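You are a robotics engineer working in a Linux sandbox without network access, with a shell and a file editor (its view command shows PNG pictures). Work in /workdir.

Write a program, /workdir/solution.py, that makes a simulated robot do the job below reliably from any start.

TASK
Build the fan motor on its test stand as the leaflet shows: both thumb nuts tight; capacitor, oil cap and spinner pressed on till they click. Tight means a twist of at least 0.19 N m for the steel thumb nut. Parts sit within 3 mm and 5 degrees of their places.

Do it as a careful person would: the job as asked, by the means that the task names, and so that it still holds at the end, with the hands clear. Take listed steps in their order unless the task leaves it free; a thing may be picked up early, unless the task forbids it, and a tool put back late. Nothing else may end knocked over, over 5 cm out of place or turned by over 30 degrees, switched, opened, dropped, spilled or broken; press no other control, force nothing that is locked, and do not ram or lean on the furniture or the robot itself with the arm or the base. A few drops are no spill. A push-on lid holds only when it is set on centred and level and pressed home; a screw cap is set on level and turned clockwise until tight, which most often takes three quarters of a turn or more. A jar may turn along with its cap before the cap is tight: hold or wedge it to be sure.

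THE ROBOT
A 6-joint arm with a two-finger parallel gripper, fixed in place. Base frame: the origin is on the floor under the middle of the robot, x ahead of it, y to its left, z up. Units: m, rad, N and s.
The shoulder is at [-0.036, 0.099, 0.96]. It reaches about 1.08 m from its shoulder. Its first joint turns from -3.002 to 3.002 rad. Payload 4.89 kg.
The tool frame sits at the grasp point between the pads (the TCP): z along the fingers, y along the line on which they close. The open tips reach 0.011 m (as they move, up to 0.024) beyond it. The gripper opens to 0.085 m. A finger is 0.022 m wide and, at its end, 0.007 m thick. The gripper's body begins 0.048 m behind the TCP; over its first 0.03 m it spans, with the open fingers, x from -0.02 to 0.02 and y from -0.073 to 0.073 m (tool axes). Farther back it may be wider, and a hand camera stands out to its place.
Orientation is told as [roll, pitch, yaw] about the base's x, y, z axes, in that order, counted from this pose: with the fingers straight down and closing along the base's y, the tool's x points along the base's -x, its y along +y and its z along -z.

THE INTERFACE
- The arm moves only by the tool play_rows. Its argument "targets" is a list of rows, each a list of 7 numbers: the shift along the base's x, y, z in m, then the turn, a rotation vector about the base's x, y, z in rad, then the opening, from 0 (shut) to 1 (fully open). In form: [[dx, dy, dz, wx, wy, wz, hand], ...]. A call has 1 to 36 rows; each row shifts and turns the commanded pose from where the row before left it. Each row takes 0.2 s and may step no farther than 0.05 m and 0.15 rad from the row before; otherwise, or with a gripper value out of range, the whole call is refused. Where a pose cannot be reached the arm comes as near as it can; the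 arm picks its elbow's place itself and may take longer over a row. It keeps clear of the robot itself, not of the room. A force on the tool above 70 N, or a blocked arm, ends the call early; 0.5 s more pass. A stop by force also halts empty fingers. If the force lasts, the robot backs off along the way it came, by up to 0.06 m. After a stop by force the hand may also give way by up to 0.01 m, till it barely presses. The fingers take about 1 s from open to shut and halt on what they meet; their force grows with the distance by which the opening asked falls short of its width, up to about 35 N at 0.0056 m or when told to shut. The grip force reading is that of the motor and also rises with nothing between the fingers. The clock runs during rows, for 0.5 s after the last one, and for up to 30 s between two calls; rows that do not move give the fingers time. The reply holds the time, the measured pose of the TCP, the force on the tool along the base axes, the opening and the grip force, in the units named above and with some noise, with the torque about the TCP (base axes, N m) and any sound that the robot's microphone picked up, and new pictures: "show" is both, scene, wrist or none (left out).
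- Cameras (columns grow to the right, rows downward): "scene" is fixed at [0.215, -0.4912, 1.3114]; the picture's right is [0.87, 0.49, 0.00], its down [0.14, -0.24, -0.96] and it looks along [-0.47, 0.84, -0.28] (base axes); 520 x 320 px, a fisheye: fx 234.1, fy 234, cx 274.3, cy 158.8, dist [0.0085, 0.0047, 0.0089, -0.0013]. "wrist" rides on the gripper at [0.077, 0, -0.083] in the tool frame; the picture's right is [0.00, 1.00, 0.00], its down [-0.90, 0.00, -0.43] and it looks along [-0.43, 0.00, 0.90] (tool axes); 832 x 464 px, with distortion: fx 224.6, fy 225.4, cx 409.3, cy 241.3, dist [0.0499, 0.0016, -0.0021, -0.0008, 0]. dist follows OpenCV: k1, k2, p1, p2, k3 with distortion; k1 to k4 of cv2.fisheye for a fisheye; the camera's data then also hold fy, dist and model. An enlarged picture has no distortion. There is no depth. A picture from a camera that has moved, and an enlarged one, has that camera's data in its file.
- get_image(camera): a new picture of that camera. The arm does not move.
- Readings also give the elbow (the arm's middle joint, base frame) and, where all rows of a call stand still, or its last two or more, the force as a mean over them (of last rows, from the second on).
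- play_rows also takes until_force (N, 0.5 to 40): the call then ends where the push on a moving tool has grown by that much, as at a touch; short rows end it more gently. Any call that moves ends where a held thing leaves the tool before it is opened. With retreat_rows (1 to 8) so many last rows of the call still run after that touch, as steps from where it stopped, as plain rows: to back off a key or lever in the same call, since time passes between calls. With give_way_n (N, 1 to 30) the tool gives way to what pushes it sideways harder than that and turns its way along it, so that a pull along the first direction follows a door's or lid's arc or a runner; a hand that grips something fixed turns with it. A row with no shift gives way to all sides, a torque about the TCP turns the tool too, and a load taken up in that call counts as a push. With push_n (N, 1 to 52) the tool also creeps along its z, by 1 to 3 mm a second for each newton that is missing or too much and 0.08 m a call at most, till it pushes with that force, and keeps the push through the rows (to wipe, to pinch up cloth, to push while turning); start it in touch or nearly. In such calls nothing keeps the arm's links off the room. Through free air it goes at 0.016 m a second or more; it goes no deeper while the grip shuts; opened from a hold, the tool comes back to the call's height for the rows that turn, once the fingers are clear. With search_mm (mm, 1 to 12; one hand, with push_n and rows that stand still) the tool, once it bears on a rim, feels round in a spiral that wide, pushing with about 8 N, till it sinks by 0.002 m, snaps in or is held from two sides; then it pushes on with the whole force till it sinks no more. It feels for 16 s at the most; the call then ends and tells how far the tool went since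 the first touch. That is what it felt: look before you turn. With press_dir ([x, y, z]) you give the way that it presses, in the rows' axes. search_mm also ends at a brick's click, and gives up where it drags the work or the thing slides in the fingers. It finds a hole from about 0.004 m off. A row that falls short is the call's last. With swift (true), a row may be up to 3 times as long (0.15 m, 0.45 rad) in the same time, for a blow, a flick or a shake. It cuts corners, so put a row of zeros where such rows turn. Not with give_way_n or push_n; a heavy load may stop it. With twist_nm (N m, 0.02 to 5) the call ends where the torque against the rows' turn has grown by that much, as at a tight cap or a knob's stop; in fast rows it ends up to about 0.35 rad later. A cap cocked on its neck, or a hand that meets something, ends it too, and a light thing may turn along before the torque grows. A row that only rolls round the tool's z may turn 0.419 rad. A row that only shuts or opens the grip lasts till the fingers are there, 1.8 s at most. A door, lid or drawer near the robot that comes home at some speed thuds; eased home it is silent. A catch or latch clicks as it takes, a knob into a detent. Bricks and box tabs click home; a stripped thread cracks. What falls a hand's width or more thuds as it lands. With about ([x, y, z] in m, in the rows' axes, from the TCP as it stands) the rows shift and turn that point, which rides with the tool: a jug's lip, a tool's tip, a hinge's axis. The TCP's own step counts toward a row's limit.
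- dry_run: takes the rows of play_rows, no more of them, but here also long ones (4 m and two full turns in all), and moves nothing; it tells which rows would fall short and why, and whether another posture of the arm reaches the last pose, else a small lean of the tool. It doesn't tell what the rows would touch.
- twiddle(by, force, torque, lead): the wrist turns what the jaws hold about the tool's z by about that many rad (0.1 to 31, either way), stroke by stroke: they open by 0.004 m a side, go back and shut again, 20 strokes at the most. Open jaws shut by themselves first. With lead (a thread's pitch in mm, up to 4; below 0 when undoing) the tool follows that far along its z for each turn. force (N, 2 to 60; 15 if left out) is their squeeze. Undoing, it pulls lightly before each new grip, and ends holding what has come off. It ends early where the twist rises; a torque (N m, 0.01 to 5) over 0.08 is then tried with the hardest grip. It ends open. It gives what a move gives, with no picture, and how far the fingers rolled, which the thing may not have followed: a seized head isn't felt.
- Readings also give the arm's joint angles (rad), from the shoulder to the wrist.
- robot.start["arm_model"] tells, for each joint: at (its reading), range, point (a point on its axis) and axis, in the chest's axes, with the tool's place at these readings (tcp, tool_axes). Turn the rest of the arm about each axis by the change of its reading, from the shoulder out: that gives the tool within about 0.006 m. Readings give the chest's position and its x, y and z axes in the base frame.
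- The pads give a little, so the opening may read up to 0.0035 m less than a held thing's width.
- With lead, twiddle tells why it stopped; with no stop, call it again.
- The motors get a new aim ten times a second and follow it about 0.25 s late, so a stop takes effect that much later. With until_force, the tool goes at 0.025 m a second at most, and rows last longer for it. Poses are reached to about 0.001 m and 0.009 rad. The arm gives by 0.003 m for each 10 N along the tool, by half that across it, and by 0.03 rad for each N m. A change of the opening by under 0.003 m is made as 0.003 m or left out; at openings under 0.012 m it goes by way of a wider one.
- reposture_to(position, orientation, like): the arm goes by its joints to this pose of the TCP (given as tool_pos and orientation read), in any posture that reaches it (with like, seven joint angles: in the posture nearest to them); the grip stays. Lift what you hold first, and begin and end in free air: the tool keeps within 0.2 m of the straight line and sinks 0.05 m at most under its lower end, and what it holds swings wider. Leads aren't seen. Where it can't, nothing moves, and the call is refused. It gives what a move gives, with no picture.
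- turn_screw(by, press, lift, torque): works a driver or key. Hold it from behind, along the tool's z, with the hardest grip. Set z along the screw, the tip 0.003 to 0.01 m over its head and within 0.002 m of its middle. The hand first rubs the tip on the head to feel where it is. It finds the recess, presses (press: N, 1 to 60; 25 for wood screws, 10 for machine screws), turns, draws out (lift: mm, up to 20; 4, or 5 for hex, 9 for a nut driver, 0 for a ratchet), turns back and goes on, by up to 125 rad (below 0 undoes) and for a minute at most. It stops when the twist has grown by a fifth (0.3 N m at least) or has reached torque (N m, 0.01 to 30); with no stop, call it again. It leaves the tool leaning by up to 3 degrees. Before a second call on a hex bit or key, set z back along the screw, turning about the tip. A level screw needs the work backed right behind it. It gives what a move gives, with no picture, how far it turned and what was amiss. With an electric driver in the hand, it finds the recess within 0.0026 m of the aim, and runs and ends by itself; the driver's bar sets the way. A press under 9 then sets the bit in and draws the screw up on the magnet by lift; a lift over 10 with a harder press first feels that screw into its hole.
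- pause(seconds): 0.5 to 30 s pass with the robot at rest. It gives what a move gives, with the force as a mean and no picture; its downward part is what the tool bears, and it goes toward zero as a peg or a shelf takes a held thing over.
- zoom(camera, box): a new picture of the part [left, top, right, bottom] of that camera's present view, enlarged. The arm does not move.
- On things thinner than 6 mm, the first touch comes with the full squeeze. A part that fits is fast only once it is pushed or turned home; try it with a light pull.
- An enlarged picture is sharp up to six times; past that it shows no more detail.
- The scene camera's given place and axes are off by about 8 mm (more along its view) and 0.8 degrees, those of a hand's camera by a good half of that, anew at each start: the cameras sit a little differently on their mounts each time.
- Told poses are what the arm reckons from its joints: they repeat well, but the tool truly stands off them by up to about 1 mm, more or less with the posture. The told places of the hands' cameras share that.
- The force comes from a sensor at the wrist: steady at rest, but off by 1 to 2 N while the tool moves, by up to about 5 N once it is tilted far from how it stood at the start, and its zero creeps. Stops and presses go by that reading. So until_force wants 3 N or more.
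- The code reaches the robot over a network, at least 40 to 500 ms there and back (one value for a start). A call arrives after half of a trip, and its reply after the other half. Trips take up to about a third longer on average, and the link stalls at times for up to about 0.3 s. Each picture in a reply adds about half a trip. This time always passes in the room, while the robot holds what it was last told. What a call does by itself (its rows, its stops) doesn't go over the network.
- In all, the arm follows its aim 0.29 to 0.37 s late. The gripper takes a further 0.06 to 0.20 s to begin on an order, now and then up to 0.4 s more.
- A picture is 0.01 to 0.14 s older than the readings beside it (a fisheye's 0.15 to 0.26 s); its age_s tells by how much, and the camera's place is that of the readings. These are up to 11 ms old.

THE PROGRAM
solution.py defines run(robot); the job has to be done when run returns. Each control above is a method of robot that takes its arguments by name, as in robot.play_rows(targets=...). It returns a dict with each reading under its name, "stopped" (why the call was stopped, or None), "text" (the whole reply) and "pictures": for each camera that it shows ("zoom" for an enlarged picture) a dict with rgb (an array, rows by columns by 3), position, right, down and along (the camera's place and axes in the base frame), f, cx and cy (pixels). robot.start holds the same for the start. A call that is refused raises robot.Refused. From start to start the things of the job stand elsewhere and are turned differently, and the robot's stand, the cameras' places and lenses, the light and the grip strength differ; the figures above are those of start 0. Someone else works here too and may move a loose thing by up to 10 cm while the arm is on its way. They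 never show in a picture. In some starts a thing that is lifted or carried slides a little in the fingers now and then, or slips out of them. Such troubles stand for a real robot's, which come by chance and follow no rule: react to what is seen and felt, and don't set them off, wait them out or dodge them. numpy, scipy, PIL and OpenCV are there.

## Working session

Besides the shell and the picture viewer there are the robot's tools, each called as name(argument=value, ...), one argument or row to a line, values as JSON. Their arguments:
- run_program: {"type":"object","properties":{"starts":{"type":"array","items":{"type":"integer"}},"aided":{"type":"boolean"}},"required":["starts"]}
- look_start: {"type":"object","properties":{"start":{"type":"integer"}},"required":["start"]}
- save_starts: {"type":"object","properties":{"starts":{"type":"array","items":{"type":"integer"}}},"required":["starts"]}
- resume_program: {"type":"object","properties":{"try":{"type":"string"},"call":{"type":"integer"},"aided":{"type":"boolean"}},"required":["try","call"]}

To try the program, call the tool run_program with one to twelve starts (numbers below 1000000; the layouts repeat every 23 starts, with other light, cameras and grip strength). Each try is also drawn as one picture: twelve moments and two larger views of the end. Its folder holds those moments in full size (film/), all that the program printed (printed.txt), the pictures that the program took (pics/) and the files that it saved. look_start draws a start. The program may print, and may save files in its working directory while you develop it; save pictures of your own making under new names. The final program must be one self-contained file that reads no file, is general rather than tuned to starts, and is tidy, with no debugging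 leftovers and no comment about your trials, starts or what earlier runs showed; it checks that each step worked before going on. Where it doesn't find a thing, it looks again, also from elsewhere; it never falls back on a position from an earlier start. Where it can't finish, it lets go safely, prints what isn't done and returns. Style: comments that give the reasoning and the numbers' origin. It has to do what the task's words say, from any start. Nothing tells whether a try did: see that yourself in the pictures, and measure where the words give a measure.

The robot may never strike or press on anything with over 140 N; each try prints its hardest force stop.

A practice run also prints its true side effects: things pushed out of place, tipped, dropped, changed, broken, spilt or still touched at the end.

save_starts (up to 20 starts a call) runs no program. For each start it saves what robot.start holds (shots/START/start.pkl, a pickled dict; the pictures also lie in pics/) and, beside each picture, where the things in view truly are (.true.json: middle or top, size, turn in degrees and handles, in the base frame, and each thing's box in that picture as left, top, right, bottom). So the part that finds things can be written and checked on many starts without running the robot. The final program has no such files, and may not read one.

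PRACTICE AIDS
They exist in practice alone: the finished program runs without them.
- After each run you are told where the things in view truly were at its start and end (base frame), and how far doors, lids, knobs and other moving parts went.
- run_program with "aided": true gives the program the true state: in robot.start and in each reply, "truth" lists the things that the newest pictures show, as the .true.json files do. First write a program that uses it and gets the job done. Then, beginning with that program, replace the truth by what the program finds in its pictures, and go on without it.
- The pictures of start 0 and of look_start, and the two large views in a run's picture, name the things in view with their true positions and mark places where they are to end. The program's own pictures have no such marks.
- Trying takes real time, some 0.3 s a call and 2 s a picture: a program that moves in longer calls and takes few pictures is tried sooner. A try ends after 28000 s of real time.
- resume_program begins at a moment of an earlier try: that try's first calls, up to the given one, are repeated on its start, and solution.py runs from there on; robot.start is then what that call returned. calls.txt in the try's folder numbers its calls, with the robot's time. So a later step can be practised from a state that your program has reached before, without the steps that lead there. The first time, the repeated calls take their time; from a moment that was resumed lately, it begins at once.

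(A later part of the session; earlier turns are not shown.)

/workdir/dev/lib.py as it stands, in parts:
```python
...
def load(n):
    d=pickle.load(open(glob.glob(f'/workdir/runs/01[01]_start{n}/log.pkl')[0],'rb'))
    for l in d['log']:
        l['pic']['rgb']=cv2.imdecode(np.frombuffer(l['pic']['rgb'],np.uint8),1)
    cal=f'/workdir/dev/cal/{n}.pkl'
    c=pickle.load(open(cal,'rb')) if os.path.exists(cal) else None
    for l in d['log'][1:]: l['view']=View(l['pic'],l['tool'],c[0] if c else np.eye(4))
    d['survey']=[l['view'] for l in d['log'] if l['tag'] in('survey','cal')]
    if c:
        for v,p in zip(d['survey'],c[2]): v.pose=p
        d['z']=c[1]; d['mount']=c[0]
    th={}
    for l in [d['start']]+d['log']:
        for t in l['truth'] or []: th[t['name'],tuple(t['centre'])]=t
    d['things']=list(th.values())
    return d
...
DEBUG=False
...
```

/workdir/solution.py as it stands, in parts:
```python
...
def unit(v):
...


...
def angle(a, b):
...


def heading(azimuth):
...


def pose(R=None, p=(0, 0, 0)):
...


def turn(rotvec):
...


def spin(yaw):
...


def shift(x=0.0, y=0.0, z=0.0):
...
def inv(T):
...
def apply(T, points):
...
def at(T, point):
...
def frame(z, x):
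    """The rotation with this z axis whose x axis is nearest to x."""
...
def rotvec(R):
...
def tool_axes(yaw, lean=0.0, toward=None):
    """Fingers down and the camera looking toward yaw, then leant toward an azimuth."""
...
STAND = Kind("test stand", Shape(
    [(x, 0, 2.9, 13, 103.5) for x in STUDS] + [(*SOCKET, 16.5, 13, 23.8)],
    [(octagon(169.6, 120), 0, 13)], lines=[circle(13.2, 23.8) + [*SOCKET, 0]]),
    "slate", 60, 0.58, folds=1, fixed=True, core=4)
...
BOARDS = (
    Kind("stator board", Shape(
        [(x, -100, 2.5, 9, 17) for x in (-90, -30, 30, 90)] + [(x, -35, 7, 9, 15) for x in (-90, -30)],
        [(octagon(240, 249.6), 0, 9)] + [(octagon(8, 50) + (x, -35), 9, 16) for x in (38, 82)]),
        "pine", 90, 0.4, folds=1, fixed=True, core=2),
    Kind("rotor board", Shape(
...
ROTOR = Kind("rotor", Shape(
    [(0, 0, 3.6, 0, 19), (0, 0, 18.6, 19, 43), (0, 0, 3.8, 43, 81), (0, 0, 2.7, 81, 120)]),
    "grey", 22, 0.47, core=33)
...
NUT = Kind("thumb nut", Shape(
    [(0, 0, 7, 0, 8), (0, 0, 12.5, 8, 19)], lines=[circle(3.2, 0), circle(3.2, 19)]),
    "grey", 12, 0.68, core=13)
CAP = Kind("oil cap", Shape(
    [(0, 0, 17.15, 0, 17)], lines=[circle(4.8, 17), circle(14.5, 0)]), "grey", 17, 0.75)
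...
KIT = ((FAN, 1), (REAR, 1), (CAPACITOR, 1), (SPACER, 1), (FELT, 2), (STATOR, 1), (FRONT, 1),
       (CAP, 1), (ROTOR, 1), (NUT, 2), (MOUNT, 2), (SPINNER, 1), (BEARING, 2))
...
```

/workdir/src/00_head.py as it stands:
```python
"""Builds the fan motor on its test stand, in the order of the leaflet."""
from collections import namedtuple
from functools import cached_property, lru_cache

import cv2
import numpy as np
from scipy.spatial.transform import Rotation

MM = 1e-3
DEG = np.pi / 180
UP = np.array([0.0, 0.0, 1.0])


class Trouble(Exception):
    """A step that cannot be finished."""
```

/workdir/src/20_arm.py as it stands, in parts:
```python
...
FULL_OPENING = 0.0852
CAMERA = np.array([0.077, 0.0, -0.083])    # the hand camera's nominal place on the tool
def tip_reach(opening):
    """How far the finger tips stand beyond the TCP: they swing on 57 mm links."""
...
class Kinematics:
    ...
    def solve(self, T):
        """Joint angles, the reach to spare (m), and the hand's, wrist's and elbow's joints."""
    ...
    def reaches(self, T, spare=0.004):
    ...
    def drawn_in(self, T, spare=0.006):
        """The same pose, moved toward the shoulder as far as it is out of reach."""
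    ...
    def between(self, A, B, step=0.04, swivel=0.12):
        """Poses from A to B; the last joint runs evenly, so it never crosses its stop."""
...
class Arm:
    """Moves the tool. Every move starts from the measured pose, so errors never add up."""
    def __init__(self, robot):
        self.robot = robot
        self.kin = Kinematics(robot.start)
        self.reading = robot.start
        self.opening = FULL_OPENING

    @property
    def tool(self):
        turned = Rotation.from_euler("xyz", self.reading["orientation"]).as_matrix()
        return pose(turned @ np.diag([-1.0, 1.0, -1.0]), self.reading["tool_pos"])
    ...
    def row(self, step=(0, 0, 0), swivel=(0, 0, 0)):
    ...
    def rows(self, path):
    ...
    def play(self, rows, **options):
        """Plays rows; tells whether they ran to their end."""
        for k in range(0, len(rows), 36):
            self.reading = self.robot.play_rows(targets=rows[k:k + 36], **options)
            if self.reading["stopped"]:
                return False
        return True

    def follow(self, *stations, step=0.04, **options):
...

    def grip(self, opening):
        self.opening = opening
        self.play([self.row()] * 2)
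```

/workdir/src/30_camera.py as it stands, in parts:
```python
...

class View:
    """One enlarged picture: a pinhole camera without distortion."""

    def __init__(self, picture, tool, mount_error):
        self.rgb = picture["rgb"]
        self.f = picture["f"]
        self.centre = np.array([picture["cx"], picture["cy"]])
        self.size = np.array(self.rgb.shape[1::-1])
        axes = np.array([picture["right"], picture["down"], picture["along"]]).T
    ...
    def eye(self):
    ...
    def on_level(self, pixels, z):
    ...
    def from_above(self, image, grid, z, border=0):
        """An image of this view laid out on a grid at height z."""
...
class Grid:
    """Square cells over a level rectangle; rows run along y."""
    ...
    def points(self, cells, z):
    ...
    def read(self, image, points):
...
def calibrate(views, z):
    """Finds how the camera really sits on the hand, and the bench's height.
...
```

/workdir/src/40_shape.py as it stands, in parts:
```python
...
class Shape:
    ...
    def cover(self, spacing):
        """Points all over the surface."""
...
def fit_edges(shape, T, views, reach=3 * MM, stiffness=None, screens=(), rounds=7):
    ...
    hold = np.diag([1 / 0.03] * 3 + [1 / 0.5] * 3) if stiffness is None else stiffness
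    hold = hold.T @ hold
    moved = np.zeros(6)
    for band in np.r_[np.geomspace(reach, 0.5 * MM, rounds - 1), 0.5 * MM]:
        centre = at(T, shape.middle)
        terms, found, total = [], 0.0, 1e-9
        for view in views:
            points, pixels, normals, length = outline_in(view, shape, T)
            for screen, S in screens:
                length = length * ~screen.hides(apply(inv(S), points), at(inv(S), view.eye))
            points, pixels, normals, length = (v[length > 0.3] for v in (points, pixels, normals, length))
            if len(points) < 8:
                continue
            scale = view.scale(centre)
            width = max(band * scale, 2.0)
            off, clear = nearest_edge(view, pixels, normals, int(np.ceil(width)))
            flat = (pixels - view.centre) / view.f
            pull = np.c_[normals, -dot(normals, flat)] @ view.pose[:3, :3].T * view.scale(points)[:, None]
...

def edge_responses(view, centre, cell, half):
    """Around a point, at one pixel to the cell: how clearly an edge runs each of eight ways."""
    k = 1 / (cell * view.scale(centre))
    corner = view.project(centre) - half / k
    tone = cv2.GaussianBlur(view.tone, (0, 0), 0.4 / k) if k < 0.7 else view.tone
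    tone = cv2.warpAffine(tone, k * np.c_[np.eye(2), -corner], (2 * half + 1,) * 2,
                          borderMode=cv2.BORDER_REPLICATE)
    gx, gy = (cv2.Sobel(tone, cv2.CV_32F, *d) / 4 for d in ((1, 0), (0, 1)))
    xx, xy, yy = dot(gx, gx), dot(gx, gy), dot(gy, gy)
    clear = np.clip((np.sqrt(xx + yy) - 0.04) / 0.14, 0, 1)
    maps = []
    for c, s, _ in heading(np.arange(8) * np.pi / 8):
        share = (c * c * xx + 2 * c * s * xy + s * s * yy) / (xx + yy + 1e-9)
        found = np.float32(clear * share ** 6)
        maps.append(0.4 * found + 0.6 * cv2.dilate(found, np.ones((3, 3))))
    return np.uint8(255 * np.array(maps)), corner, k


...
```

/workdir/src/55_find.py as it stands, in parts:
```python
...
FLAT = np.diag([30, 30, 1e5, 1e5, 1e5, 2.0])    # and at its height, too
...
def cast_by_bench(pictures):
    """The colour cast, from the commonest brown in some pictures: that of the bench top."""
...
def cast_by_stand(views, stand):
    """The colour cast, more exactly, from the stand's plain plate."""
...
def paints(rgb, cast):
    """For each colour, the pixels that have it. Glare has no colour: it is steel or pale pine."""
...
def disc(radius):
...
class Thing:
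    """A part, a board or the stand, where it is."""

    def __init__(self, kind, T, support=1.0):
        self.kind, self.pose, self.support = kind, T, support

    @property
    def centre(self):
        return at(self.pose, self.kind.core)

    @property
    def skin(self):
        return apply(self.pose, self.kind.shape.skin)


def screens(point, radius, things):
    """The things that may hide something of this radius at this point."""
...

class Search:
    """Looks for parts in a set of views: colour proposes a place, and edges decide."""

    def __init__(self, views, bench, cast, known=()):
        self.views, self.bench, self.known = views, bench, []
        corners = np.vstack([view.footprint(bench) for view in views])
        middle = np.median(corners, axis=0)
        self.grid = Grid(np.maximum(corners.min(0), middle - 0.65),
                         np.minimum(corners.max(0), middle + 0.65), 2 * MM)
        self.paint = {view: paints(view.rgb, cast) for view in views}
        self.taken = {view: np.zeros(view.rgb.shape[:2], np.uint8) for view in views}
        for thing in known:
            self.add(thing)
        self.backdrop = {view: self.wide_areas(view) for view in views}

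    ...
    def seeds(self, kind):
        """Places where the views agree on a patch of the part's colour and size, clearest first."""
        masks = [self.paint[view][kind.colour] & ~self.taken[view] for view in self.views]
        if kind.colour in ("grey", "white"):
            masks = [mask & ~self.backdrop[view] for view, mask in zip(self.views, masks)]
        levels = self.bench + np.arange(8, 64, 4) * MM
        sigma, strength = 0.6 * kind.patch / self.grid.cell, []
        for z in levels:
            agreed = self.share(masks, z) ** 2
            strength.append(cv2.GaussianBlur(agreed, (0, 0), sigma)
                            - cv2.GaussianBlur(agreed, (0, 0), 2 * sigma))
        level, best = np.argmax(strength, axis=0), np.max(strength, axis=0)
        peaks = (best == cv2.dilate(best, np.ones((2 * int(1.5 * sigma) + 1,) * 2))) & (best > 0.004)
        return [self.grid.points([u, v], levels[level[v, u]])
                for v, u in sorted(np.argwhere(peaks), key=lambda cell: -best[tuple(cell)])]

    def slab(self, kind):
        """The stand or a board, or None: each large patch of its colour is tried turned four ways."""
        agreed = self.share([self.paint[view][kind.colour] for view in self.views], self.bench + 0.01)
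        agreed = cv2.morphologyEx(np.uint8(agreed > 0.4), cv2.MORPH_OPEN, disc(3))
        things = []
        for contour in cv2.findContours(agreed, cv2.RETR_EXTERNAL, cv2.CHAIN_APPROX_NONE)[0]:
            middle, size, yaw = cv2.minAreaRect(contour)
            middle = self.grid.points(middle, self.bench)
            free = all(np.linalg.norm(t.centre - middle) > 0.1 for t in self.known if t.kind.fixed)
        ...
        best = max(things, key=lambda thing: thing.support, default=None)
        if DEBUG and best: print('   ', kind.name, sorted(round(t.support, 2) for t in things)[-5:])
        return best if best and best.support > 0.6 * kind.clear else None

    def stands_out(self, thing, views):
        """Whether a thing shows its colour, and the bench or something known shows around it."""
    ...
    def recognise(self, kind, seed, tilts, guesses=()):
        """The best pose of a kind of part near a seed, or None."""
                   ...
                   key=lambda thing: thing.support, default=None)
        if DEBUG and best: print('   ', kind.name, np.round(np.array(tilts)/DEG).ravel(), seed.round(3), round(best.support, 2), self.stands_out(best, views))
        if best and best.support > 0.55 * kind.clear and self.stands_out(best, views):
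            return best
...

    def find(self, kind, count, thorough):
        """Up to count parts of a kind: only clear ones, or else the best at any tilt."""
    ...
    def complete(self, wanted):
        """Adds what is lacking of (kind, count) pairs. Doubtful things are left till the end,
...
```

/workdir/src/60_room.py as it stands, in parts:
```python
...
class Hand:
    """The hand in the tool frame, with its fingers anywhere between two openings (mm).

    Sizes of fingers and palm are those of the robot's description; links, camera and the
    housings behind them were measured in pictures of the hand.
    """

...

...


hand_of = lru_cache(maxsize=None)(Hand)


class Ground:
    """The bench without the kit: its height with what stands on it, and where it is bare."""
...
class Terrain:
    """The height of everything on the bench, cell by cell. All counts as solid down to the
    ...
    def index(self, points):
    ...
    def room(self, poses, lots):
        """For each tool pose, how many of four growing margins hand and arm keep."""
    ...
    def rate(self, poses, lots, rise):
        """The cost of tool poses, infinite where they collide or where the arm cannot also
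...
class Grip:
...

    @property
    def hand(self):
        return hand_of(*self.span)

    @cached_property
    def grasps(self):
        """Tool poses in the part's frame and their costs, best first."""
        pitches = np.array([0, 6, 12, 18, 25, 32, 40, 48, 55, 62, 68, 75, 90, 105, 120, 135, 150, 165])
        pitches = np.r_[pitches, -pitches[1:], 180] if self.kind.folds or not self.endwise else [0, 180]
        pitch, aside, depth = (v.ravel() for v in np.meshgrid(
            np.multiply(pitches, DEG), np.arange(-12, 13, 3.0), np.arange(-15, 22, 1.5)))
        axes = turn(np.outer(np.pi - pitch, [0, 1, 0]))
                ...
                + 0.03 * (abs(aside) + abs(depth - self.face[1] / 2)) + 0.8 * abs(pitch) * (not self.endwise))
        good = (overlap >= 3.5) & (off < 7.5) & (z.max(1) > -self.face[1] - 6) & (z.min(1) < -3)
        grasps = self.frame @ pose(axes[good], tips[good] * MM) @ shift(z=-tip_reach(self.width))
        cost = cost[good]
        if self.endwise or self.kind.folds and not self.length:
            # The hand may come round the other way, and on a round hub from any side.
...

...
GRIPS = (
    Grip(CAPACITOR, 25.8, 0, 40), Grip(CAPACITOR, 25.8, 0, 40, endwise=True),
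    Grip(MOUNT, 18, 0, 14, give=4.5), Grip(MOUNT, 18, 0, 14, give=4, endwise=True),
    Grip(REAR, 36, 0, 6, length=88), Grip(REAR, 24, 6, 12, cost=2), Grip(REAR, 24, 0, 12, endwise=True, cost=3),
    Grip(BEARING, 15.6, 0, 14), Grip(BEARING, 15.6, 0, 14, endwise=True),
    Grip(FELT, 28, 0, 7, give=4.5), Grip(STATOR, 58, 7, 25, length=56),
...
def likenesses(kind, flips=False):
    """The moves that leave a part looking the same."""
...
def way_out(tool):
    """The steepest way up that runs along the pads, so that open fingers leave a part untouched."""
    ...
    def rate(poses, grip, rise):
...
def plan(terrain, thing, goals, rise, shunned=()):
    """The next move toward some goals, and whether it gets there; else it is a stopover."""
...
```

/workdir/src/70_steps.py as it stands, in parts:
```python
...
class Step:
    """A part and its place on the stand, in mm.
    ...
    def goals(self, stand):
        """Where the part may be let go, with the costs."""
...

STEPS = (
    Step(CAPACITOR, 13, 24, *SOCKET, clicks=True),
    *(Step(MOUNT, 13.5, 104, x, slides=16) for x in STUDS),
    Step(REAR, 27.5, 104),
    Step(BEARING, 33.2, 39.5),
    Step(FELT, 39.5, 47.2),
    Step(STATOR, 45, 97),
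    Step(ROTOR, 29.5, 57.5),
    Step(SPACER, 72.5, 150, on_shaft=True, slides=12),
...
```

```bash
cd /workdir && export OMP_NUM_THREADS=1 OPENBLAS_NUM_THREADS=1 && cat runs/013_start0/pics/521_zoom.json | head -c 700; echo; grep -h -o "heard[^]]*\|stopped in row [0-9]*: [^']*" runs/01[2-8]_start*/printed.txt | sed 's/row [0-9]*/row N/' | cut -c1-150 | sort | uniq -c | sort -rn | head
python - <<'EOF'
s=open('src/00_head.py').read()
s=s.replace('''class Trouble(Exception):
    """A step that cannot be finished."""
''','''class Trouble(Exception):
    """A step cannot be finished."""


class Mishap(Exception):
    """An attempt at a step went wrong; another may do."""
''')
open('src/00_head.py','w').write(s)

s=open('src/20_arm.py').read()
s=s.replace('''        self.opening = FULL_OPENING

    @property
    def tool''','''        self.opening = FULL_OPENING
        self.clicks = 0

    @property
    def tool''')
s=s.replace('''            if self.reading["stopped"]:
                return False
''','''            self.clicks += sum(line.startswith("heard") and ("snap" in line or "click" in line)
                               for line in self.reading["text"].splitlines())
            if self.reading["stopped"]:
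                return False
''')
s=s.replace('''    def grip(self, opening):''','''    def nudge(self, move, **options):
        """Shifts the tool slowly."""
        return self.follow(pose(p=move) @ self.tool, step=0.006, **options)

    def grip(self, opening):''')
open('src/20_arm.py','w').write(s)

s=open('src/30_camera.py').read()
a=s.index('class View:'); b=s.index('    @property\n    def eye')
s=s[:a]+'''def told_pose(picture):
    axes = np.array([picture["right"], picture["down"], picture["along"]]).T
    return pose(turn(rotvec(axes)), picture["position"])


class View:
    """One enlarged picture: a pinhole camera without distortion.

    screens are (shape, pose) pairs that stand before this view alone: the fingers.
    """

    def __init__(self, picture, mount_error, screens=()):
        self.rgb, self.f, self.screens = picture["rgb"], picture["f"], screens
        self.centre = np.array([picture["cx"], picture["cy"]])
        self.size = np.array(self.rgb.shape[1::-1])
        self.told = told_pose(picture)
        self.pose = self.told @ mount_error

'''+s[b:]
s=s.replace('''    @property
    def tone(self):
        """The smoothed picture on a near-logarithmic scale: edges count alike in shade and light."""
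        if self._tone is None:
            smooth = cv2.GaussianBlur(self.rgb.astype(np.float32), (0, 0), 0.9)
            self._tone = np.log(smooth + 40)
        return self._tone
''','''    @cached_property
    def tone(self):
        """The smoothed picture on a near-logarithmic scale: edges count alike in shade and light."""
        return np.log(cv2.GaussianBlur(self.rgb.astype(np.float32), (0, 0), 0.9) + 40)
''')
open('src/30_camera.py','w').write(s)
s=open('dev/lib.py').read().replace("View(l['pic'],l['tool'],c[0] if c else np.eye(4))","View(l['pic'],c[0] if c else np.eye(4))"); open('dev/lib.py','w').write(s)

s=open('src/40_shape.py').read()
s=s.replace("            for screen, S in screens:\n","            for screen, S in (*screens, *view.screens):\n")
s=s.replace('''def edge_responses(''','''def play_of(shape, T, pivot, shifts, turns):
    """The stiffness for fit_edges of a pose that may be off by these shifts, and by these
    rotation vectors about a pivot, and hardly in any other way."""
    lever = at(T, shape.middle) - pivot
    moves = np.array([[*s, 0, 0, 0] for s in shifts] + [[*np.cross(t, lever), *t] for t in turns])
    return np.linalg.inv(np.linalg.cholesky(moves.T @ moves + np.diag([0.1 * MM] * 3 + [0.002] * 3) ** 2))


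def edge_responses(''')
open('src/40_shape.py','w').write(s)

s=open('src/55_find.py').read()
s=s.replace("        if DEBUG and best: print('   ', kind.name, sorted(round(t.support, 2) for t in things)[-5:])\n","")
s=s.replace("        if DEBUG and best: print('   ', kind.name, np.round(np.array(tilts)/DEG).ravel(), seed.round(3), round(best.support, 2), self.stands_out(best, views))\n","")
s=s.replace('''    """A part, a board or the stand, where it is."""

    def __init__(self, kind, T, support=1.0):
        self.kind, self.pose, self.support = kind, T, support
''','''    """A part, a board or the stand, where it is."""

    def __init__(self, kind, T, support=1.0):
        self.kind, self.pose, self.support = kind, T, support
        self.fitted = False
''')
s=s.replace('''    def __init__(self, views, bench, cast, known=()):
        self.views, self.bench, self.known = views, bench, []
''','''    def __init__(self, views, bench, cast, known=(), stray=0.17):
        """Parts are sought no farther than stray from the boards and the stand."""
        self.views, self.bench, self.known, self.stray = views, bench, [], stray
''')
s=s.replace('''        return [self.grid.points([u, v], levels[level[v, u]])
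                for v, u in sorted(np.argwhere(peaks), key=lambda cell: -best[tuple(cell)])]
''','''        seeds = [self.grid.points([u, v], levels[level[v, u]])
                 for v, u in sorted(np.argwhere(peaks), key=lambda cell: -best[tuple(cell)])]
        homes = np.vstack([thing.skin[::20] for thing in self.known if thing.kind.fixed])
        return [seed for seed in seeds if np.linalg.norm(homes - seed, axis=1).min() < self.stray]
''')
s=s.replace('''class Search:''','''def spot_stand(view, bench):
    """Where a wide view shows a slate patch in a ring of wood, and how clearly (0 to 1)."""
    paint, middle = paints(view.rgb, cast_by_bench([view.rgb])), view.on_level(view.size / 2, bench)
    grid = Grid(middle - 0.6, middle + 0.6, 5 * MM)
    score = 1
    for mask, kernel in ((paint["slate"], disc(11)),
                         (paint["wood"] | paint["pine"], disc(28) - np.pad(disc(22), 6))):
        score = score * cv2.filter2D(np.float32(view.from_above(mask, grid, bench)), -1, kernel / kernel.sum())
    _, best, _, cell = cv2.minMaxLoc(score)
    return best, grid.points(cell, bench)


class Search:''')
open('src/55_find.py','w').write(s)

s=open('src/60_room.py').read()
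s=s.replace("np.arange(-15, 22, 1.5)","np.arange(-15, 22, 1.0)").replace("(overlap >= 3.5)","(overlap >= 3.2)")
s=s.replace('''        cost = cost[good]
''','''        # What hangs behind the fingers cannot be seen by the hand camera.
        cost = cost[good] + 80 * np.maximum(-at(inv(grasps), self.kind.shape.middle)[:, 0] - 8 * MM, 0)
''')
s=s.replace('''hand_of = lru_cache(maxsize=None)(Hand)
''','''hand_of = lru_cache(maxsize=None)(Hand)
ANY_HAND = Hand(0, FULL_OPENING / MM)
''')
open('src/60_room.py','w').write(s)
EOF
cat > src/80_workplace.py <<'EOF'
# -------------------------------------------------------------- the workplace

def aimed(axes, point, distance, pitch, side=0.0):
    """The tool pose with these axes whose camera sees a point so far off, and so far from the
    tool's z toward the fingers and sideways."""
    return pose(axes, point - axes @ (distance * unit([-np.tan(pitch), np.tan(side), 1]) + CAMERA))


class Workplace:
    """What is where on the bench, as the hand camera shows it, and the ways over it."""

    def __init__(self, robot):
        self.robot, self.arm = robot, Arm(robot)
        self.kin = self.arm.kin
        self.lens = robot.start["pictures"]["wrist"]
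        self.camera = inv(self.arm.tool) @ told_pose(self.lens)
        self.mount_error = np.eye(4)
        # A first guess for a bench of the usual height; the calibration measures it.
        self.bench = self.kin.base[2] - 0.2
        self.things, self.cast, self.ground, self.stand = [], None, None, None
        self.mapped = None

    def others(self, thing):
        return [other for other in self.things if other is not thing]

    def loose(self, kind=None):
        return [t for t in self.things if not (t.fitted or t.kind.fixed) and kind in (None, t.kind)]

    def terrain(self, without=None):
        state = [thing.pose.tobytes() for thing in self.others(without)]
        if self.mapped is None or self.mapped[0] != state:
            self.mapped = state, Terrain(self.kin, self.ground, self.others(without))
        return self.mapped[1]

    def route(self, goal, load=(), without=None):
        """Stations up, across and down to a pose, as low as hand and load can go. A part that
        slips from the fingers then has no long fall."""
        def column(T, top):
            rises = np.linspace(0, top - T[2, 3], int((top - T[2, 3]) / 0.025) + 2)
            return self.kin.drawn_in(pose(p=np.outer(rises, UP)) @ T, min(0.006, self.kin.solve(T)[1]))

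        terrain, here = self.terrain(without), self.arm.tool
        lots = [(np.vstack([ANY_HAND.lots[2][0], ANY_HAND.fingers.cover(10 * MM), *load]), 2)]
        for top in max(here[2, 3], goal[2, 3]) + np.arange(0, 0.3, 0.015):
            up, down = column(here, top), column(goal, top)[::-1]
            across = np.vstack([up[-1:], self.kin.between(up[-1], down[0], 0.015, 0.06)])
            if (terrain.room(shift(z=-0.006) @ across, lots) == 4).all():
                break
        return [*up[1:], *down]

    def travel(self, goal, opening=FULL_OPENING):
        """Takes the empty hand to a pose in free air."""
        self.arm.opening = opening
        for _ in range(3):
            if self.arm.follow(*self.route(goal)):
                return
        raise Mishap("the arm stopped on its way: " + self.arm.reading["stopped"])

    def snap(self, point, radius):
        """An enlarged picture of a ball."""
        lens, size = self.lens, np.array(self.lens["rgb"].shape[1::-1])
        q = at(inv(self.arm.tool @ self.camera), point)
        flat = q[:2] / q[2]
        middle = flat * (1 + lens["dist"][0] * flat @ flat) * lens["f"] + (lens["cx"], lens["cy"])
        half = size * np.clip(lens["f"] * radius / q[2] / size[1], 1 / 12, 0.48)
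        middle = np.clip(middle, half, size - half)
        reply = self.robot.zoom(camera="wrist", box=[float(v) for v in (*(middle - half), *(middle + half))])
        gap = round(self.arm.width / MM)
        return View(reply["pictures"]["zoom"], self.mount_error, [(hand_of(gap, gap).fingers, self.arm.tool)])

    def look(self, point, radius, distance, count=2, target=None):
        """Views of a ball from as different sides as reach, room and clear sight allow."""
        azimuth = self.kin.azimuth(point)
        poses = np.array([aimed(tool_axes(azimuth + yaw * DEG, lean * DEG, azimuth), point, distance + more,
                                pitch * DEG, side * DEG)
                          for yaw in (-70, -35, 0, 35, 70) for lean in (0, 15, 30) for more in (0, 0.07)
                          for pitch in (-4, 11) for side in (-28, 0, 28)])
        sights = at(poses, CAMERA) - point
        cost = self.terrain().rate(shift(z=-0.015) @ poses, ANY_HAND.lots, 0.03)
        cost += 15 * np.linalg.norm(sights, axis=1) + np.linalg.norm(poses[:, :3, 3] - self.arm.tool[:3, 3], axis=1)
        if target is not None:
            # Only what stands well beside the target counts as being in the way.
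            lines = point + unit(sights)[:, None] * np.arange(0.015, 0.2, 0.003)[:, None]
            terrain = self.terrain(target)
            cost += 0.4 * np.minimum((terrain.limits[1][terrain.index(lines)] > lines[..., 2]).sum(1), 8)
        if not np.isfinite(cost).any():
            raise Mishap("the camera cannot be brought to look there")
        spread = 7 * np.minimum(angle(sights[:, None], sights), 45 * DEG)
        chosen = list(np.unravel_index((cost[:, None] + cost - spread).argmin(), spread.shape))
        while len(chosen) < count:
            chosen.append((cost - 2 * spread[chosen].min(0)).argmin())
        views = []
        while chosen:
            chosen.sort(key=lambda k: -np.linalg.norm(poses[k] - self.arm.tool))
            self.travel(poses[chosen.pop()])
            views.append(self.snap(point, radius))
        return views

    def spot(self, radius, azimuth):
        return self.kin.base * [1, 1, 0] + radius * heading(azimuth) + self.bench * UP

    def overlook(self, T, point, radius):
        """A view from a pose that is higher than anything on the bench."""
        if self.ground:
            self.travel(self.kin.drawn_in(T))
        else:
            self.arm.follow(self.kin.drawn_in(T))
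        return self.snap(point, radius)

    def face_stand(self):
        """The azimuth of the stand, from wide views to either side of where the arm starts."""
        first, best = self.kin.azimuth(self.arm.tool[:3, 3]), (0, None)
        for azimuth in first + np.array([0, -35, 35, -70, 70]) * DEG:
            T = pose(tool_axes(azimuth, 10 * DEG), self.spot(0.56, azimuth) + 0.39 * UP)
            view = self.overlook(T, at(T @ self.camera, UP), 0.92)
            best = max(best, spot_stand(view, self.bench), key=lambda found: found[0])
            if best[0] > 0.45:
                break
        if best[0] < 0.2:
            raise Trouble("the test stand is nowhere to be seen")
        return self.kin.azimuth(best[1])

    def sweep(self, azimuth, span=35 * DEG, outward=0.0):
        """Views along three arcs, which cover all of the bench that the arm reaches."""
        views = []
        for radius, lean, pitch, distance, count, way in (
                (0.6, 0, 3, 0.37, 5, 1), (0.745, 4, 7, 0.38, 6, -1), (0.89, 17, 10, 0.41, 7, 1)):
            for a in azimuth + way * np.linspace(-span, span, count):
                point = self.spot(radius + outward, a)
                T = aimed(tool_axes(a, lean * DEG), point, distance, pitch * DEG)
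                views.append(self.overlook(T, point, 0.42 * distance))
        return views

    def survey(self):
        """Calibrates the camera and finds stand, boards and kit."""
        azimuth = self.face_stand()
        views, point = self.sweep(azimuth), self.spot(0.71, azimuth)
        # The calibration needs the same place seen with the hand turned and leant every way.
        for yaw, lean, toward in ((100, 0, 0), (55, 35, 55), (0, -15, 0), (0, 35, 0), (-55, 35, -55), (-100, 0, 0)):
            axes = tool_axes(azimuth + yaw * DEG, lean * DEG, azimuth + toward * DEG)
            views.append(self.overlook(aimed(axes, point, 0.33 if lean > 0 else 0.31, 5 * DEG), point, 0.135))
        self.mount_error, self.bench = calibrate(views, self.bench)
        self.stand = Search(views, self.bench, cast_by_bench([view.rgb for view in views])).slab(STAND)
        if self.stand is None:
            raise Trouble("the test stand was not recognised")
        self.cast = cast_by_stand(views, self.stand.pose)
        search = Search(views, self.bench, self.cast, [self.stand])
        search.complete([(board, 1) for board in BOARDS])
        search.complete(KIT)
        self.things, self.ground = search.known, Ground(self.kin, search, self.stand.centre)

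    def seek(self, kind, near=None):
        """Looks for a part that is not where it was: round about, then over all the bench."""
        azimuth = self.kin.azimuth(self.stand.centre)
        for views_of, stray in ((lambda: self.look(near * [1, 1, 0] + self.bench * UP, 0.17, 0.34, 4), 0.3),
                                (lambda: self.sweep(azimuth), 0.25),
                                (lambda: self.sweep(azimuth, 48 * DEG, -0.04), 0.5))[near is None:]:
            found = Search(views_of(), self.bench, self.cast, self.things, stray).find(kind, 1, True)
            if found and self.confirm(found[0]):
                self.things += found
                return found[0]
        raise Trouble(f"no {kind.name} was found")

    def confirm(self, thing):
        """Measures a loose part from close by; tells whether it is still there."""
        kind = thing.kind
        views = self.look(at(thing.pose, kind.shape.middle), kind.shape.radius + 0.022,
                          0.19 + kind.shape.radius / 2, 3 if kind.vague > 5 * DEG else 2, thing)
        search = Search(views, self.bench, self.cast, self.others(thing))
        found = search.recognise(kind, thing.centre, [], [thing.pose])
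        if found is None or found.support < kind.clear:
            found = search.recognise(kind, thing.centre, np.vstack(kind.tilts), [thing.pose])
        if found:
            thing.pose, thing.support = found.pose, found.support
        return found is not None

    def measure_stand(self, views):
        """Follows the stand, which is not fixed to the bench, with all that is on it."""
        fitted = [thing for thing in self.things if thing.fitted]
        T, support = fit_edges(STAND.shape, self.stand.pose, views, 3 * MM, FLAT,
                               screens(self.stand.centre, 0.1, self.others(self.stand)))
        if support < 0.6 * STAND.clear:
            return False
        for thing in fitted:
            thing.pose = T @ inv(self.stand.pose) @ thing.pose
        self.stand.pose, self.stand.support = T, support
        return True

    def inspect(self):
        """Views of the motor; they tell anew where the stand is, and the end of the shaft."""
        top = max([0.06] + [t.pose[2, 3] - self.bench for t in self.things if t.fitted])
        views = self.look(at(self.stand.pose, [0, 0, min(top, 0.085)]), 0.1, 0.25)
        if not self.measure_stand(views):
            raise Trouble("the stand is not where it was")
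        for rotor in (t for t in self.things if t.fitted and t.kind is ROTOR):
            # Until the upper bearing is in, the rotor leans in the lower one by up to 4 degrees.
            foot = at(self.stand.pose, ROTOR_STEP.place[:3, 3])
            pivot = foot + 0.01 * UP
            stiffness = play_of(ROTOR.shape, rotor.pose, pivot, 0.4 * MM * np.eye(3), 3 * DEG * np.eye(3)[:2])
            leans = [0 * UP, *(2.4 * DEG * heading(np.arange(6) * np.pi / 3))]
            rotor.pose, rotor.support = max((fit_edges(
                ROTOR.shape, pose(turn(lean), pivot) @ shift(z=-0.01), views, 3 * MM, stiffness,
                screens(foot, 0.1, self.others(rotor))) for lean in leans), key=lambda fit: fit[1])
        return views


EOF
python - <<'EOF'
s=open('/workdir/src/70_steps.py').read()
s=s.replace("STEPS = (","ROTOR_STEP = Step(ROTOR, 29.5, 57.5)\nSTEPS = (").replace("    Step(ROTOR, 29.5, 57.5),","    ROTOR_STEP,")
open('/workdir/src/70_steps.py','w').write(s)
EOF
cat > src/90_build.py <<'EOF'
# ------------------------------------------------------------------- building

DOWN = [0.0, 0.0, -1.0]
TIGHT = 0.22    # N m: the 0.19 asked for, and the noise of the wrist's sensor


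class Builder:
    """Takes the parts and fits them."""

    def __init__(self, robot):
        self.work = Workplace(robot)
        self.arm = self.work.arm
        # The fingers meet a little beside the told TCP; each part seen between them tells how far.
        self.offsets = []
        self.thing = self.move = self.held = None

    @property
    def offset(self):
        return float(np.median(self.offsets)) if self.offsets else 0.0

    def take(self, thing, move):
        """Grips a part and lifts it."""
        work, arm, kind = self.work, self.arm, thing.kind
        grasp = inv(move.start) @ move.pick @ shift(y=-self.offset)
        work.travel(pose(p=0.028 * way_out(move.pick)) @ move.start @ grasp, move.grip.opening)
        # A last look, since someone may have moved it meanwhile.
        view = work.snap(at(thing.pose, kind.shape.middle), kind.shape.radius + 0.012)
        stiffness = play_of(kind.shape, move.start, thing.centre, np.diag([1, 1, 0.1]) * MM, [0.5 * DEG * UP])
        T, support = fit_edges(kind.shape, move.start, [view], 2 * MM, stiffness,
                               screens(thing.centre, kind.shape.radius, work.others(thing)))
        if support < 0.55 * min(thing.support, kind.clear) or np.linalg.norm((T - move.start)[:3, 3]) > 2.5 * MM:
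            raise Mishap(f"the {kind.name} is not where it was")
        arm.follow(T @ grasp, step=0.005, until_force=6)
        if np.linalg.norm((arm.tool - T @ grasp)[:3, 3]) > 2.5 * MM:
            self.let_go(move.grip.opening)
            raise Mishap(f"the fingers met something at the {kind.name}")
        arm.grip(move.grip.shut)
        # The pads centre and square the part; along them it stays where it lay.
        self.held = inv(grasp)
        self.held[[0, 2], 3] += (inv(arm.tool) @ T @ grasp)[[0, 2], 3]
        self.thing, self.move = thing, move
        if not self.holding or arm.width > move.grip.width + 2.5 * MM:
            self.let_go(move.grip.opening)
            raise Mishap(f"the fingers did not close on the {kind.name} as they should")
        self.carry([shift(z=0.03) @ arm.tool], 0.01)

    @property
    def holding(self):
        grip = self.move.grip
        return self.arm.width > max(grip.shut + 0.5 * MM, grip.width - 5.5 * MM)

    def let_go(self, opening, rise=0.02):
        """Opens the fingers and draws them off the part."""
        if self.held is not None:
            self.thing.pose, self.held = self.arm.tool @ self.held, None
        self.arm.grip(opening)
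        clear = pose(p=0.02 * way_out(self.arm.tool)) @ self.arm.tool
        self.arm.follow(clear, self.arm.kin.drawn_in(shift(z=rise) @ clear), step=0.012)

    def carry(self, stations, step=0.03):
        """Follows stations with a part; tells whether the robot went all the way."""
        went = self.arm.follow(*stations, step=step)
        if not self.holding:
            self.lose()
        return went

    def lose(self):
        self.thing.pose, self.held = self.arm.tool @ self.held, None
        self.work.things.remove(self.thing)
        self.lost_at = self.thing.centre
        raise Mishap(f"the {self.thing.kind.name} slipped out of the fingers")

    def bring(self, goal):
        """Carries the part to a pose in free air, and sees there how it sits in the fingers."""
        load = [apply(self.held, self.thing.kind.shape.sparse)]
        for _ in range(4):
            target = self.arm.kin.drawn_in(goal @ inv(self.held), 0.003)
            if self.carry(self.work.route(target, load, self.thing)):
                return self.see_hold()
        raise Mishap("the arm stopped on its way: " + self.arm.reading["stopped"])

    def see_hold(self):
        """One view tells little about depth, so the part counts as lying where the grasp put it
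        unless a slide or a turn between the pads fits the picture clearly better."""
        tool, kind, grip = self.arm.tool, self.thing.kind, self.move.grip
        start, (x, y, z) = tool @ self.held, tool[:3, :3].T
        pivot = at(tool, [0, 0, tip_reach(grip.width) - 5 * MM])
        view = self.work.snap(at(start, kind.shape.middle), kind.shape.radius + 0.014)

        def fit(T, along, pitch):
            shifts = np.array([0.5 * x, (0.3 if len(self.offsets) > 1 else 1.5) * y, along * z]) * MM
            turns = [pitch * DEG * y] + [2 * DEG * T[:3, 2]] * (not grip.length)
            return fit_edges(kind.shape, T, [view], 2.5 * MM, play_of(kind.shape, T, pivot, shifts, turns))

        T, support = fit(start, 0.4, 0.7 if angle(self.move.start[:3, 2], UP) < 1e-3 else 2.5)
        slid = max((fit(pose(turn(pitch * DEG * y), pivot + slide * MM * way_out(tool)) @ shift(*-pivot) @ start, 2, 5)
                    for slide in (0, -3, -6, -10) for pitch in (0, -10, 10)), key=lambda found: found[1])
        if slid[1] > support + 0.07:
            T, support = slid
        if support < 0.4 * kind.clear:
            raise Mishap(f"the {kind.name} cannot be made out between the fingers")
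        self.held = inv(tool) @ T
        if support > 0.8 * kind.clear and not kind.folds:
            self.offsets.append(at(self.held, grip.frame[:3, 3])[1])

    def set_down(self, goal):
        """Puts the part down on the bench."""
        self.arm.follow(shift(z=0.008) @ goal @ inv(self.held), step=0.01)
        self.arm.follow(shift(z=-1.5 * MM) @ goal @ inv(self.held), step=0.003, until_force=4)
        self.let_go(self.move.grip.opening)

    def sink(self, goal, height, push):
        """Lowers the part to a height above its goal, feeling for the hole where it meets a rim."""
        def left():
            return (self.arm.tool @ self.held - goal)[2, 3] - height

        for feel in (False, True, True):
            if feel:
                self.arm.play([self.arm.row()] * 5, push_n=push, search_mm=4, press_dir=DOWN)
            if left() > -1 * MM:
                self.arm.nudge(-(left() + 1.5 * MM) * UP, until_force=5)
            if left() < 3.5 * MM:
                return
        self.arm.nudge(0.01 * UP)
        raise Mishap(f"the {self.thing.kind.name} does not go on")

    def insert(self, step, goal):
        """Threads the part on and lets go of it."""
        arm, work = self.arm, self.work
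        home = work.stand.pose @ step.place
        entry = step.rise - (goal - home)[2, 3]
        aside = np.zeros(3)
        if step.on_shaft:
            rotor = next(thing for thing in work.things if thing.kind is ROTOR)
            aside[:2] = (at(rotor.pose, ROTOR.shape.height * UP) - home[:3, 3])[:2]
        above = pose(p=aside + entry * UP) @ goal
        self.bring(shift(z=0.012) @ above)
        arm.follow(shift(z=0.004) @ above @ inv(self.held), step=0.004)
        clicks, push = arm.clicks, 30 if step.clicks else 8
        if np.linalg.norm(aside) > 1 * MM and entry > 0.03:
            # Once it is over the end of the leaning shaft, the part draws the shaft upright.
            self.sink(goal, entry - 0.012, 8)
            arm.nudge(2 * MM * UP - aside)
        self.sink(goal, 0, push)
        if step.clicks and arm.clicks == clicks:
            arm.play([arm.row()] * 12, push_n=push, press_dir=DOWN)
        self.let_go(self.move.grip.opening, max(entry - 0.02, 0))
        return arm.clicks > clicks

    def press(self, thing):
        """Presses on a part from above with the finger tips, astride the shaft where it stands out."""
        arm, kind = self.arm, thing.kind
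        gap = 14 if kind is CAP else 0
        top = thing.pose @ shift(z=kind.shape.height + 3 * MM)
        poses = top @ likenesses(kind)[:, None] @ pose(turn(np.outer(np.pi - np.radians([0, 8, -8, 16, -16]), [0, 1, 0])))
        poses = poses.reshape(-1, 4, 4) @ shift(0, -self.offset, -tip_reach(gap * MM))
        cost = self.work.terrain(thing).rate(poses, hand_of(gap, gap).lots, 0.02)
        if not np.isfinite(cost).any():
            raise Trouble(f"there is no room to press the {kind.name} home")
        self.work.travel(shift(z=0.02) @ poses[cost.argmin()], gap * MM)
        clicks = arm.clicks
        arm.nudge(-0.03 * UP, until_force=5)
        for push in (30, 45):
            if arm.clicks == clicks:
                arm.play([arm.row()] * 12, push_n=push, press_dir=DOWN)
        arm.nudge(0.03 * UP)
        return arm.clicks > clicks

    def stroke(self, nut, home):
        """The tool poses of the best clockwise stroke that shaft, stack and reach leave room for."""
        grip = next(grip for grip in GRIPS if grip.kind is NUT)
        grasps, costs = (v[:480] for v in grip.grasps)
        poses = home @ spin(-np.arange(0, 360, 8) * DEG)[:, None] @ grasps @ shift(y=-self.offset)
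        rates = self.work.terrain(nut).rate(poses, grip.hand.lots, 0.02) + costs
        best = (np.inf,)
        for count in range(4, 13):
            worst = np.max([np.roll(rates, -k, 0) for k in range(count)], 0) + 40 / count
            first, k = np.unravel_index(worst.argmin(), worst.shape)
            best = min(best, (worst[first, k], np.roll(poses[:, k], -first, 0)[:count]), key=lambda b: b[0])
        if not np.isfinite(best[0]):
            raise Trouble("there is no room to turn the thumb nut")
        return grip, best[1]

    def screw(self, nut, step):
        """Runs a nut down in strokes, until two in a row are stopped by the twist that it takes."""
        arm, stopped = self.arm, 0
        grip, poses = self.stroke(nut, self.work.stand.pose @ step.place)
        self.work.travel(shift(z=0.02) @ poses[0], grip.opening)
        arm.follow(poses[0], step=0.005, until_force=6)
        # The thread's pitch is 1 mm; two turns more leave room for strokes that slip.
        for _ in range(int((step.turns / MM + 3) * 360 / 8 / (len(poses) - 1))):
            arm.grip(grip.shut)
            if arm.width < grip.width - 4 * MM:
                break
            went = arm.play(arm.rows(poses[1:]), twist_nm=TIGHT)
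            stopped = 0 if went else stopped + 1
            arm.grip(grip.opening)
            if stopped == 2:
                break
            nearest = np.linalg.norm(poses - arm.tool, axis=(1, 2)).argmin()
            arm.play(arm.rows(poses[nearest::-1]))
        self.let_go(grip.opening)
        return stopped == 2

    def sits(self, thing, step, views, height=0.0):
        """Whether views show a part at its place, or so far above it."""
        kind, work = thing.kind, self.work
        home = work.stand.pose @ step.place @ shift(z=height)
        home = min(home @ likenesses(kind), key=lambda T: np.linalg.norm(T[:3, 0] - thing.pose[:3, 0]))
        stiffness = play_of(kind.shape, home, home[:3, 3], 2 * MM * np.eye(3), 2 * DEG * np.eye(3))
        T, support = (thing.pose, thing.support) if kind is ROTOR else fit_edges(
            kind.shape, home, views, 3 * MM, stiffness, screens(home[:3, 3], 0.06, work.others(thing)))
        off = T[:3, 3] - home[:3, 3]
        thing.pose, thing.support = T, support
        return (support > 0.55 * kind.clear and abs(off[2]) < 2.5 * MM and np.linalg.norm(off[:2]) < 4 * MM
                and angle(T[:3, 2], UP) < 6 * DEG)

    def attempt(self, step, shunned):
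        """One pick and place; tells whether the step is done with it."""
        work = self.work
        rise = step.rise - step.turns + 0.008

        def planned(thing):
            return plan(work.terrain(thing), thing, step.goals(work.stand.pose), rise, shunned)

        def effort(thing):
            move, arrives = planned(thing)
            return move.cost + 10 * (not arrives) if move else np.inf

        loose = work.loose(step.kind)
        thing = min(loose, key=effort) if len(loose) > 1 else loose[0] if loose else work.seek(step.kind, self.lost_at)
        self.lost_at = None
        if loose and not work.confirm(thing):
            work.things.remove(thing)
            thing = work.seek(step.kind, thing.centre)
        move, arrives = planned(thing)
        if move is None:
            raise Trouble(f"the {step.kind.name} cannot be gripped where it lies")
        try:
            self.take(thing, move)
            if not arrives:
                self.bring(shift(z=0.02) @ move.goal)
                self.set_down(move.goal)
                return False
            clicked = self.insert(step, move.goal)
        except Mishap:
            shunned.append(move.pick)
            raise
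        thing.fitted = True
        if step.turns:
            if not self.sits(thing, step, work.inspect(), step.turns):
                thing.fitted = False
                raise Mishap("the thumb nut is not on its thread")
            if not self.screw(thing, step):
                raise Trouble("the thumb nut does not take the twist asked for")
        if step.clicks and not clicked:
            clicked = self.press(thing)
        if not self.sits(thing, step, work.inspect()):
            thing.fitted = False
            raise Mishap(f"the {step.kind.name} is not seen at its place")
        if step.clicks and not clicked:
            raise Trouble(f"the {step.kind.name} did not click")
        return True

    def put_back(self):
        """Returns a part that is still in the fingers to where it was taken from."""
        if self.held is not None:
            load = [apply(self.held, self.thing.kind.shape.sparse)]
            above = shift(z=0.02) @ self.move.start @ inv(self.held)
            self.arm.follow(*self.work.route(above, load, self.thing), step=0.02)
            self.set_down(self.move.start)

    def fit(self, step):
        shunned, self.lost_at = [], None
        for _ in range(8):
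            try:
                if self.attempt(step, shunned):
                    return
            except Mishap as mishap:
                print(f"{mishap}; trying again")
                self.put_back()
        raise Trouble(f"the {step.kind.name} could not be fitted")

    def withdraw(self):
        """Puts down what the hand holds and takes it well clear of the work."""
        self.put_back()
        if self.work.ground:
            azimuth = self.arm.kin.azimuth(self.work.stand.centre)
            self.work.travel(pose(tool_axes(azimuth), self.work.spot(0.55, azimuth) + 0.3 * UP))


def run(robot):
    builder, done = Builder(robot), 0
    try:
        builder.work.survey()
        builder.work.inspect()
        for step in STEPS:
            builder.fit(step)
            done += 1
            print(f"{step.kind.name} fitted")
    except (Trouble, Mishap, robot.Refused) as trouble:
        print(f"stopped: {trouble}. Not done: " + ", ".join(step.kind.name for step in STEPS[done:]))
    builder.withdraw()
EOF
cat > dev/wrap.py <<'EOF'


# ---- dev tracing
import pickle as _pk, time as _tm, traceback as _tb
np.set_printoptions(precision=2, suppress=True, linewidth=220)
_LOG=[]; _T=open('trace.txt','w'); _B=[]
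def _say(*a): print(*a,file=_T,flush=True)
class _Rec:
    def __init__(s,r): s._r=r; s.start=r.start; s.Refused=r.Refused
    def __getattr__(s,name):
        def call(**kw):
            r=getattr(s._r,name)(**kw); c=dict(r)
            if c.get('pictures'): c['pictures']={k:{a:b for a,b in p.items() if a!='rgb'} for k,p in c['pictures'].items()}
            _LOG.append((name,kw,c)); o={k:v for k,v in kw.items() if k not in('targets','box','camera','press_dir')}
            if name!='zoom':
                ex=[l[:60] for l in r['text'].split('\n') if l.startswith(('heard','the tool went'))]
                if o or r['stopped'] or ex:
                    b=_B[0]; P=b.arm.tool; b.arm.reading,keep=r,b.arm.reading; P=b.arm.tool; b.arm.reading=keep
                    if b.work.stand: P=inv(b.work.stand.pose)@P@(b.held if b.held is not None else shift(z=.0244))
                    _say('    #%d t%.0f'%(len(_LOG),r['clock']),o,P[:3,3]/MM,'F',np.array(r['force']),'Tz%.2f w%.1f'%(r['wrist_torque'][2],r['width']/MM),ex,(r['stopped'] or '')[:70])
            return r
        return call
def _pz(T,S=None):
    if S is not None: T=inv(S)@T
    return '%s tilt%.1f yaw%.1f'%(T[:3,3]/MM,angle(T[:3,2],UP)/DEG,np.arctan2(T[1,0],T[0,0])/DEG)
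def _hook(cls,name,after):
    f=getattr(cls,name)
    def g(s,*a,**k):
        t=_tm.process_time(); pre=getattr(s,'held',None); pre=None if pre is None else pre.copy()
        try: r=f(s,*a,**k)
        except Exception as e: _say('  #%d %s raised %r'%(len(_LOG),name,e)); raise
        _say('  #%d %s %s cpu%.0f'%(len(_LOG),name,after(s,a,r,pre),_tm.process_time()-t)); return r
    setattr(cls,name,g)
_FE=[]; _fe=fit_edges
def fit_edges(*a,**k):
    r=_fe(*a,**k); _FE.append(r[1]); return r
_hook(Workplace,'survey',lambda s,a,r,p:'bench %.4f cast %s\n'%(s.bench,s.cast)+'\n'.join('     %s s%.2f %s'%(t.kind.name,t.support,_pz(t.pose)) for t in s.things))
_hook(Workplace,'confirm',lambda s,a,r,p:'%s %s s%.2f %s'%(a[0].kind.name,r,a[0].support,_pz(a[0].pose)))
_hook(Workplace,'seek',lambda s,a,r,p:a[0].name)
_hook(Workplace,'inspect',lambda s,a,r,p:'s%.2f %s '%(s.stand.support,_pz(s.stand.pose))+''.join('tip %s s%.2f'%(at(inv(s.stand.pose)@t.pose,.12*UP)/MM,t.support) for t in s.things if t.fitted and t.kind is ROTOR))
_hook(Builder,'take',lambda s,a,r,p:'c%.1f w%.1f/%.1f ff%.0f phi%.0f pick%.0f place%.0f goal %s last look s%.2f'%(a[1].cost,a[1].grip.width/MM,s.arm.width/MM,s.arm.reading['finger_force'],angle(s.held[:3,2],-UP)/DEG,angle(a[1].pick[:3,2],-UP)/DEG,angle(a[1].place[:3,2],-UP)/DEG,_pz(a[1].goal,s.work.stand.pose),_FE[-1]))
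_hook(Builder,'see_hold',lambda s,a,r,p:'s%.2f/%.2f moved %s %s off%.2f'%(_FE[-13],max(_FE[-12:]),(at(s.held,s.thing.kind.shape.middle)-at(p,s.thing.kind.shape.middle))/MM,rotvec(s.held[:3,:3]@p[:3,:3].T)/DEG,s.offset/MM))
_hook(Builder,'sits',lambda s,a,r,p:'%s %s s%.2f %s'%(a[0].kind.name,r,a[0].support,_pz(a[0].pose,s.work.stand.pose)))
_hook(Builder,'stroke',lambda s,a,r,p:'%d deg, lean %.0f'%(8*len(r[1])-8,angle(r[1][0][:3,2],-UP)/DEG))
_hook(Builder,'press',lambda s,a,r,p:r)
_hook(Builder,'fit',lambda s,a,r,p:'DONE %s t%.0f'%(a[0].kind.name,s.arm.reading['clock']))
_init=Builder.__init__
def _i(s,r): _init(s,r); _B.append(s)
Builder.__init__=_i
_run=run
def run(robot):
    try: _run(_Rec(robot))
    except Exception: _say(_tb.format_exc()); raise
    finally: _pk.dump((dict(robot.start),_LOG),open('log.pkl','wb'))
EOF
./build.sh dev/wrap.py; python -c "
import ast;ast.parse(open('solution.py').read())"; python -m pyflakes solution.py 2>/dev/null | head; wc -l solution.py
```

```text
{"position": [0.3436, 0.6555, 1.0632], "right": [-0.9175, 0.3977, 0.0025], "down": [0.36, 0.8279, 0.4302], "along": [0.1689, 0.3956, -0.9027], "f": 686.2, "cx": 395.9, "cy": -34.3, "age_s": 0.052}
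     25 stopped in row N: the force on the tool changed by as much as was asked; the commanded pose now lies on the row
     11 stopped in row N: it sank and bears again, or is held from two sides; the commanded pose is now the measured one
      3 stopped in row N: the force on the tool changed by as much as was asked; th
      3 stopped in row N: the force on the tool changed by as much as was asked; t
      3 stopped in row N: it sank and bears again, or is held from two sides; the c
      1 stopped in row N: the torque grew by the amount asked; the commanded pose is now the measured one
      1 stopped in row N: the held thing left the tool; the commanded pose is now the measured one
      1 heard: snap', 'stopped in row N: it sank and bears again, or is held from two sides; the c'
      1 heard: snap'
1959 solution.py
```

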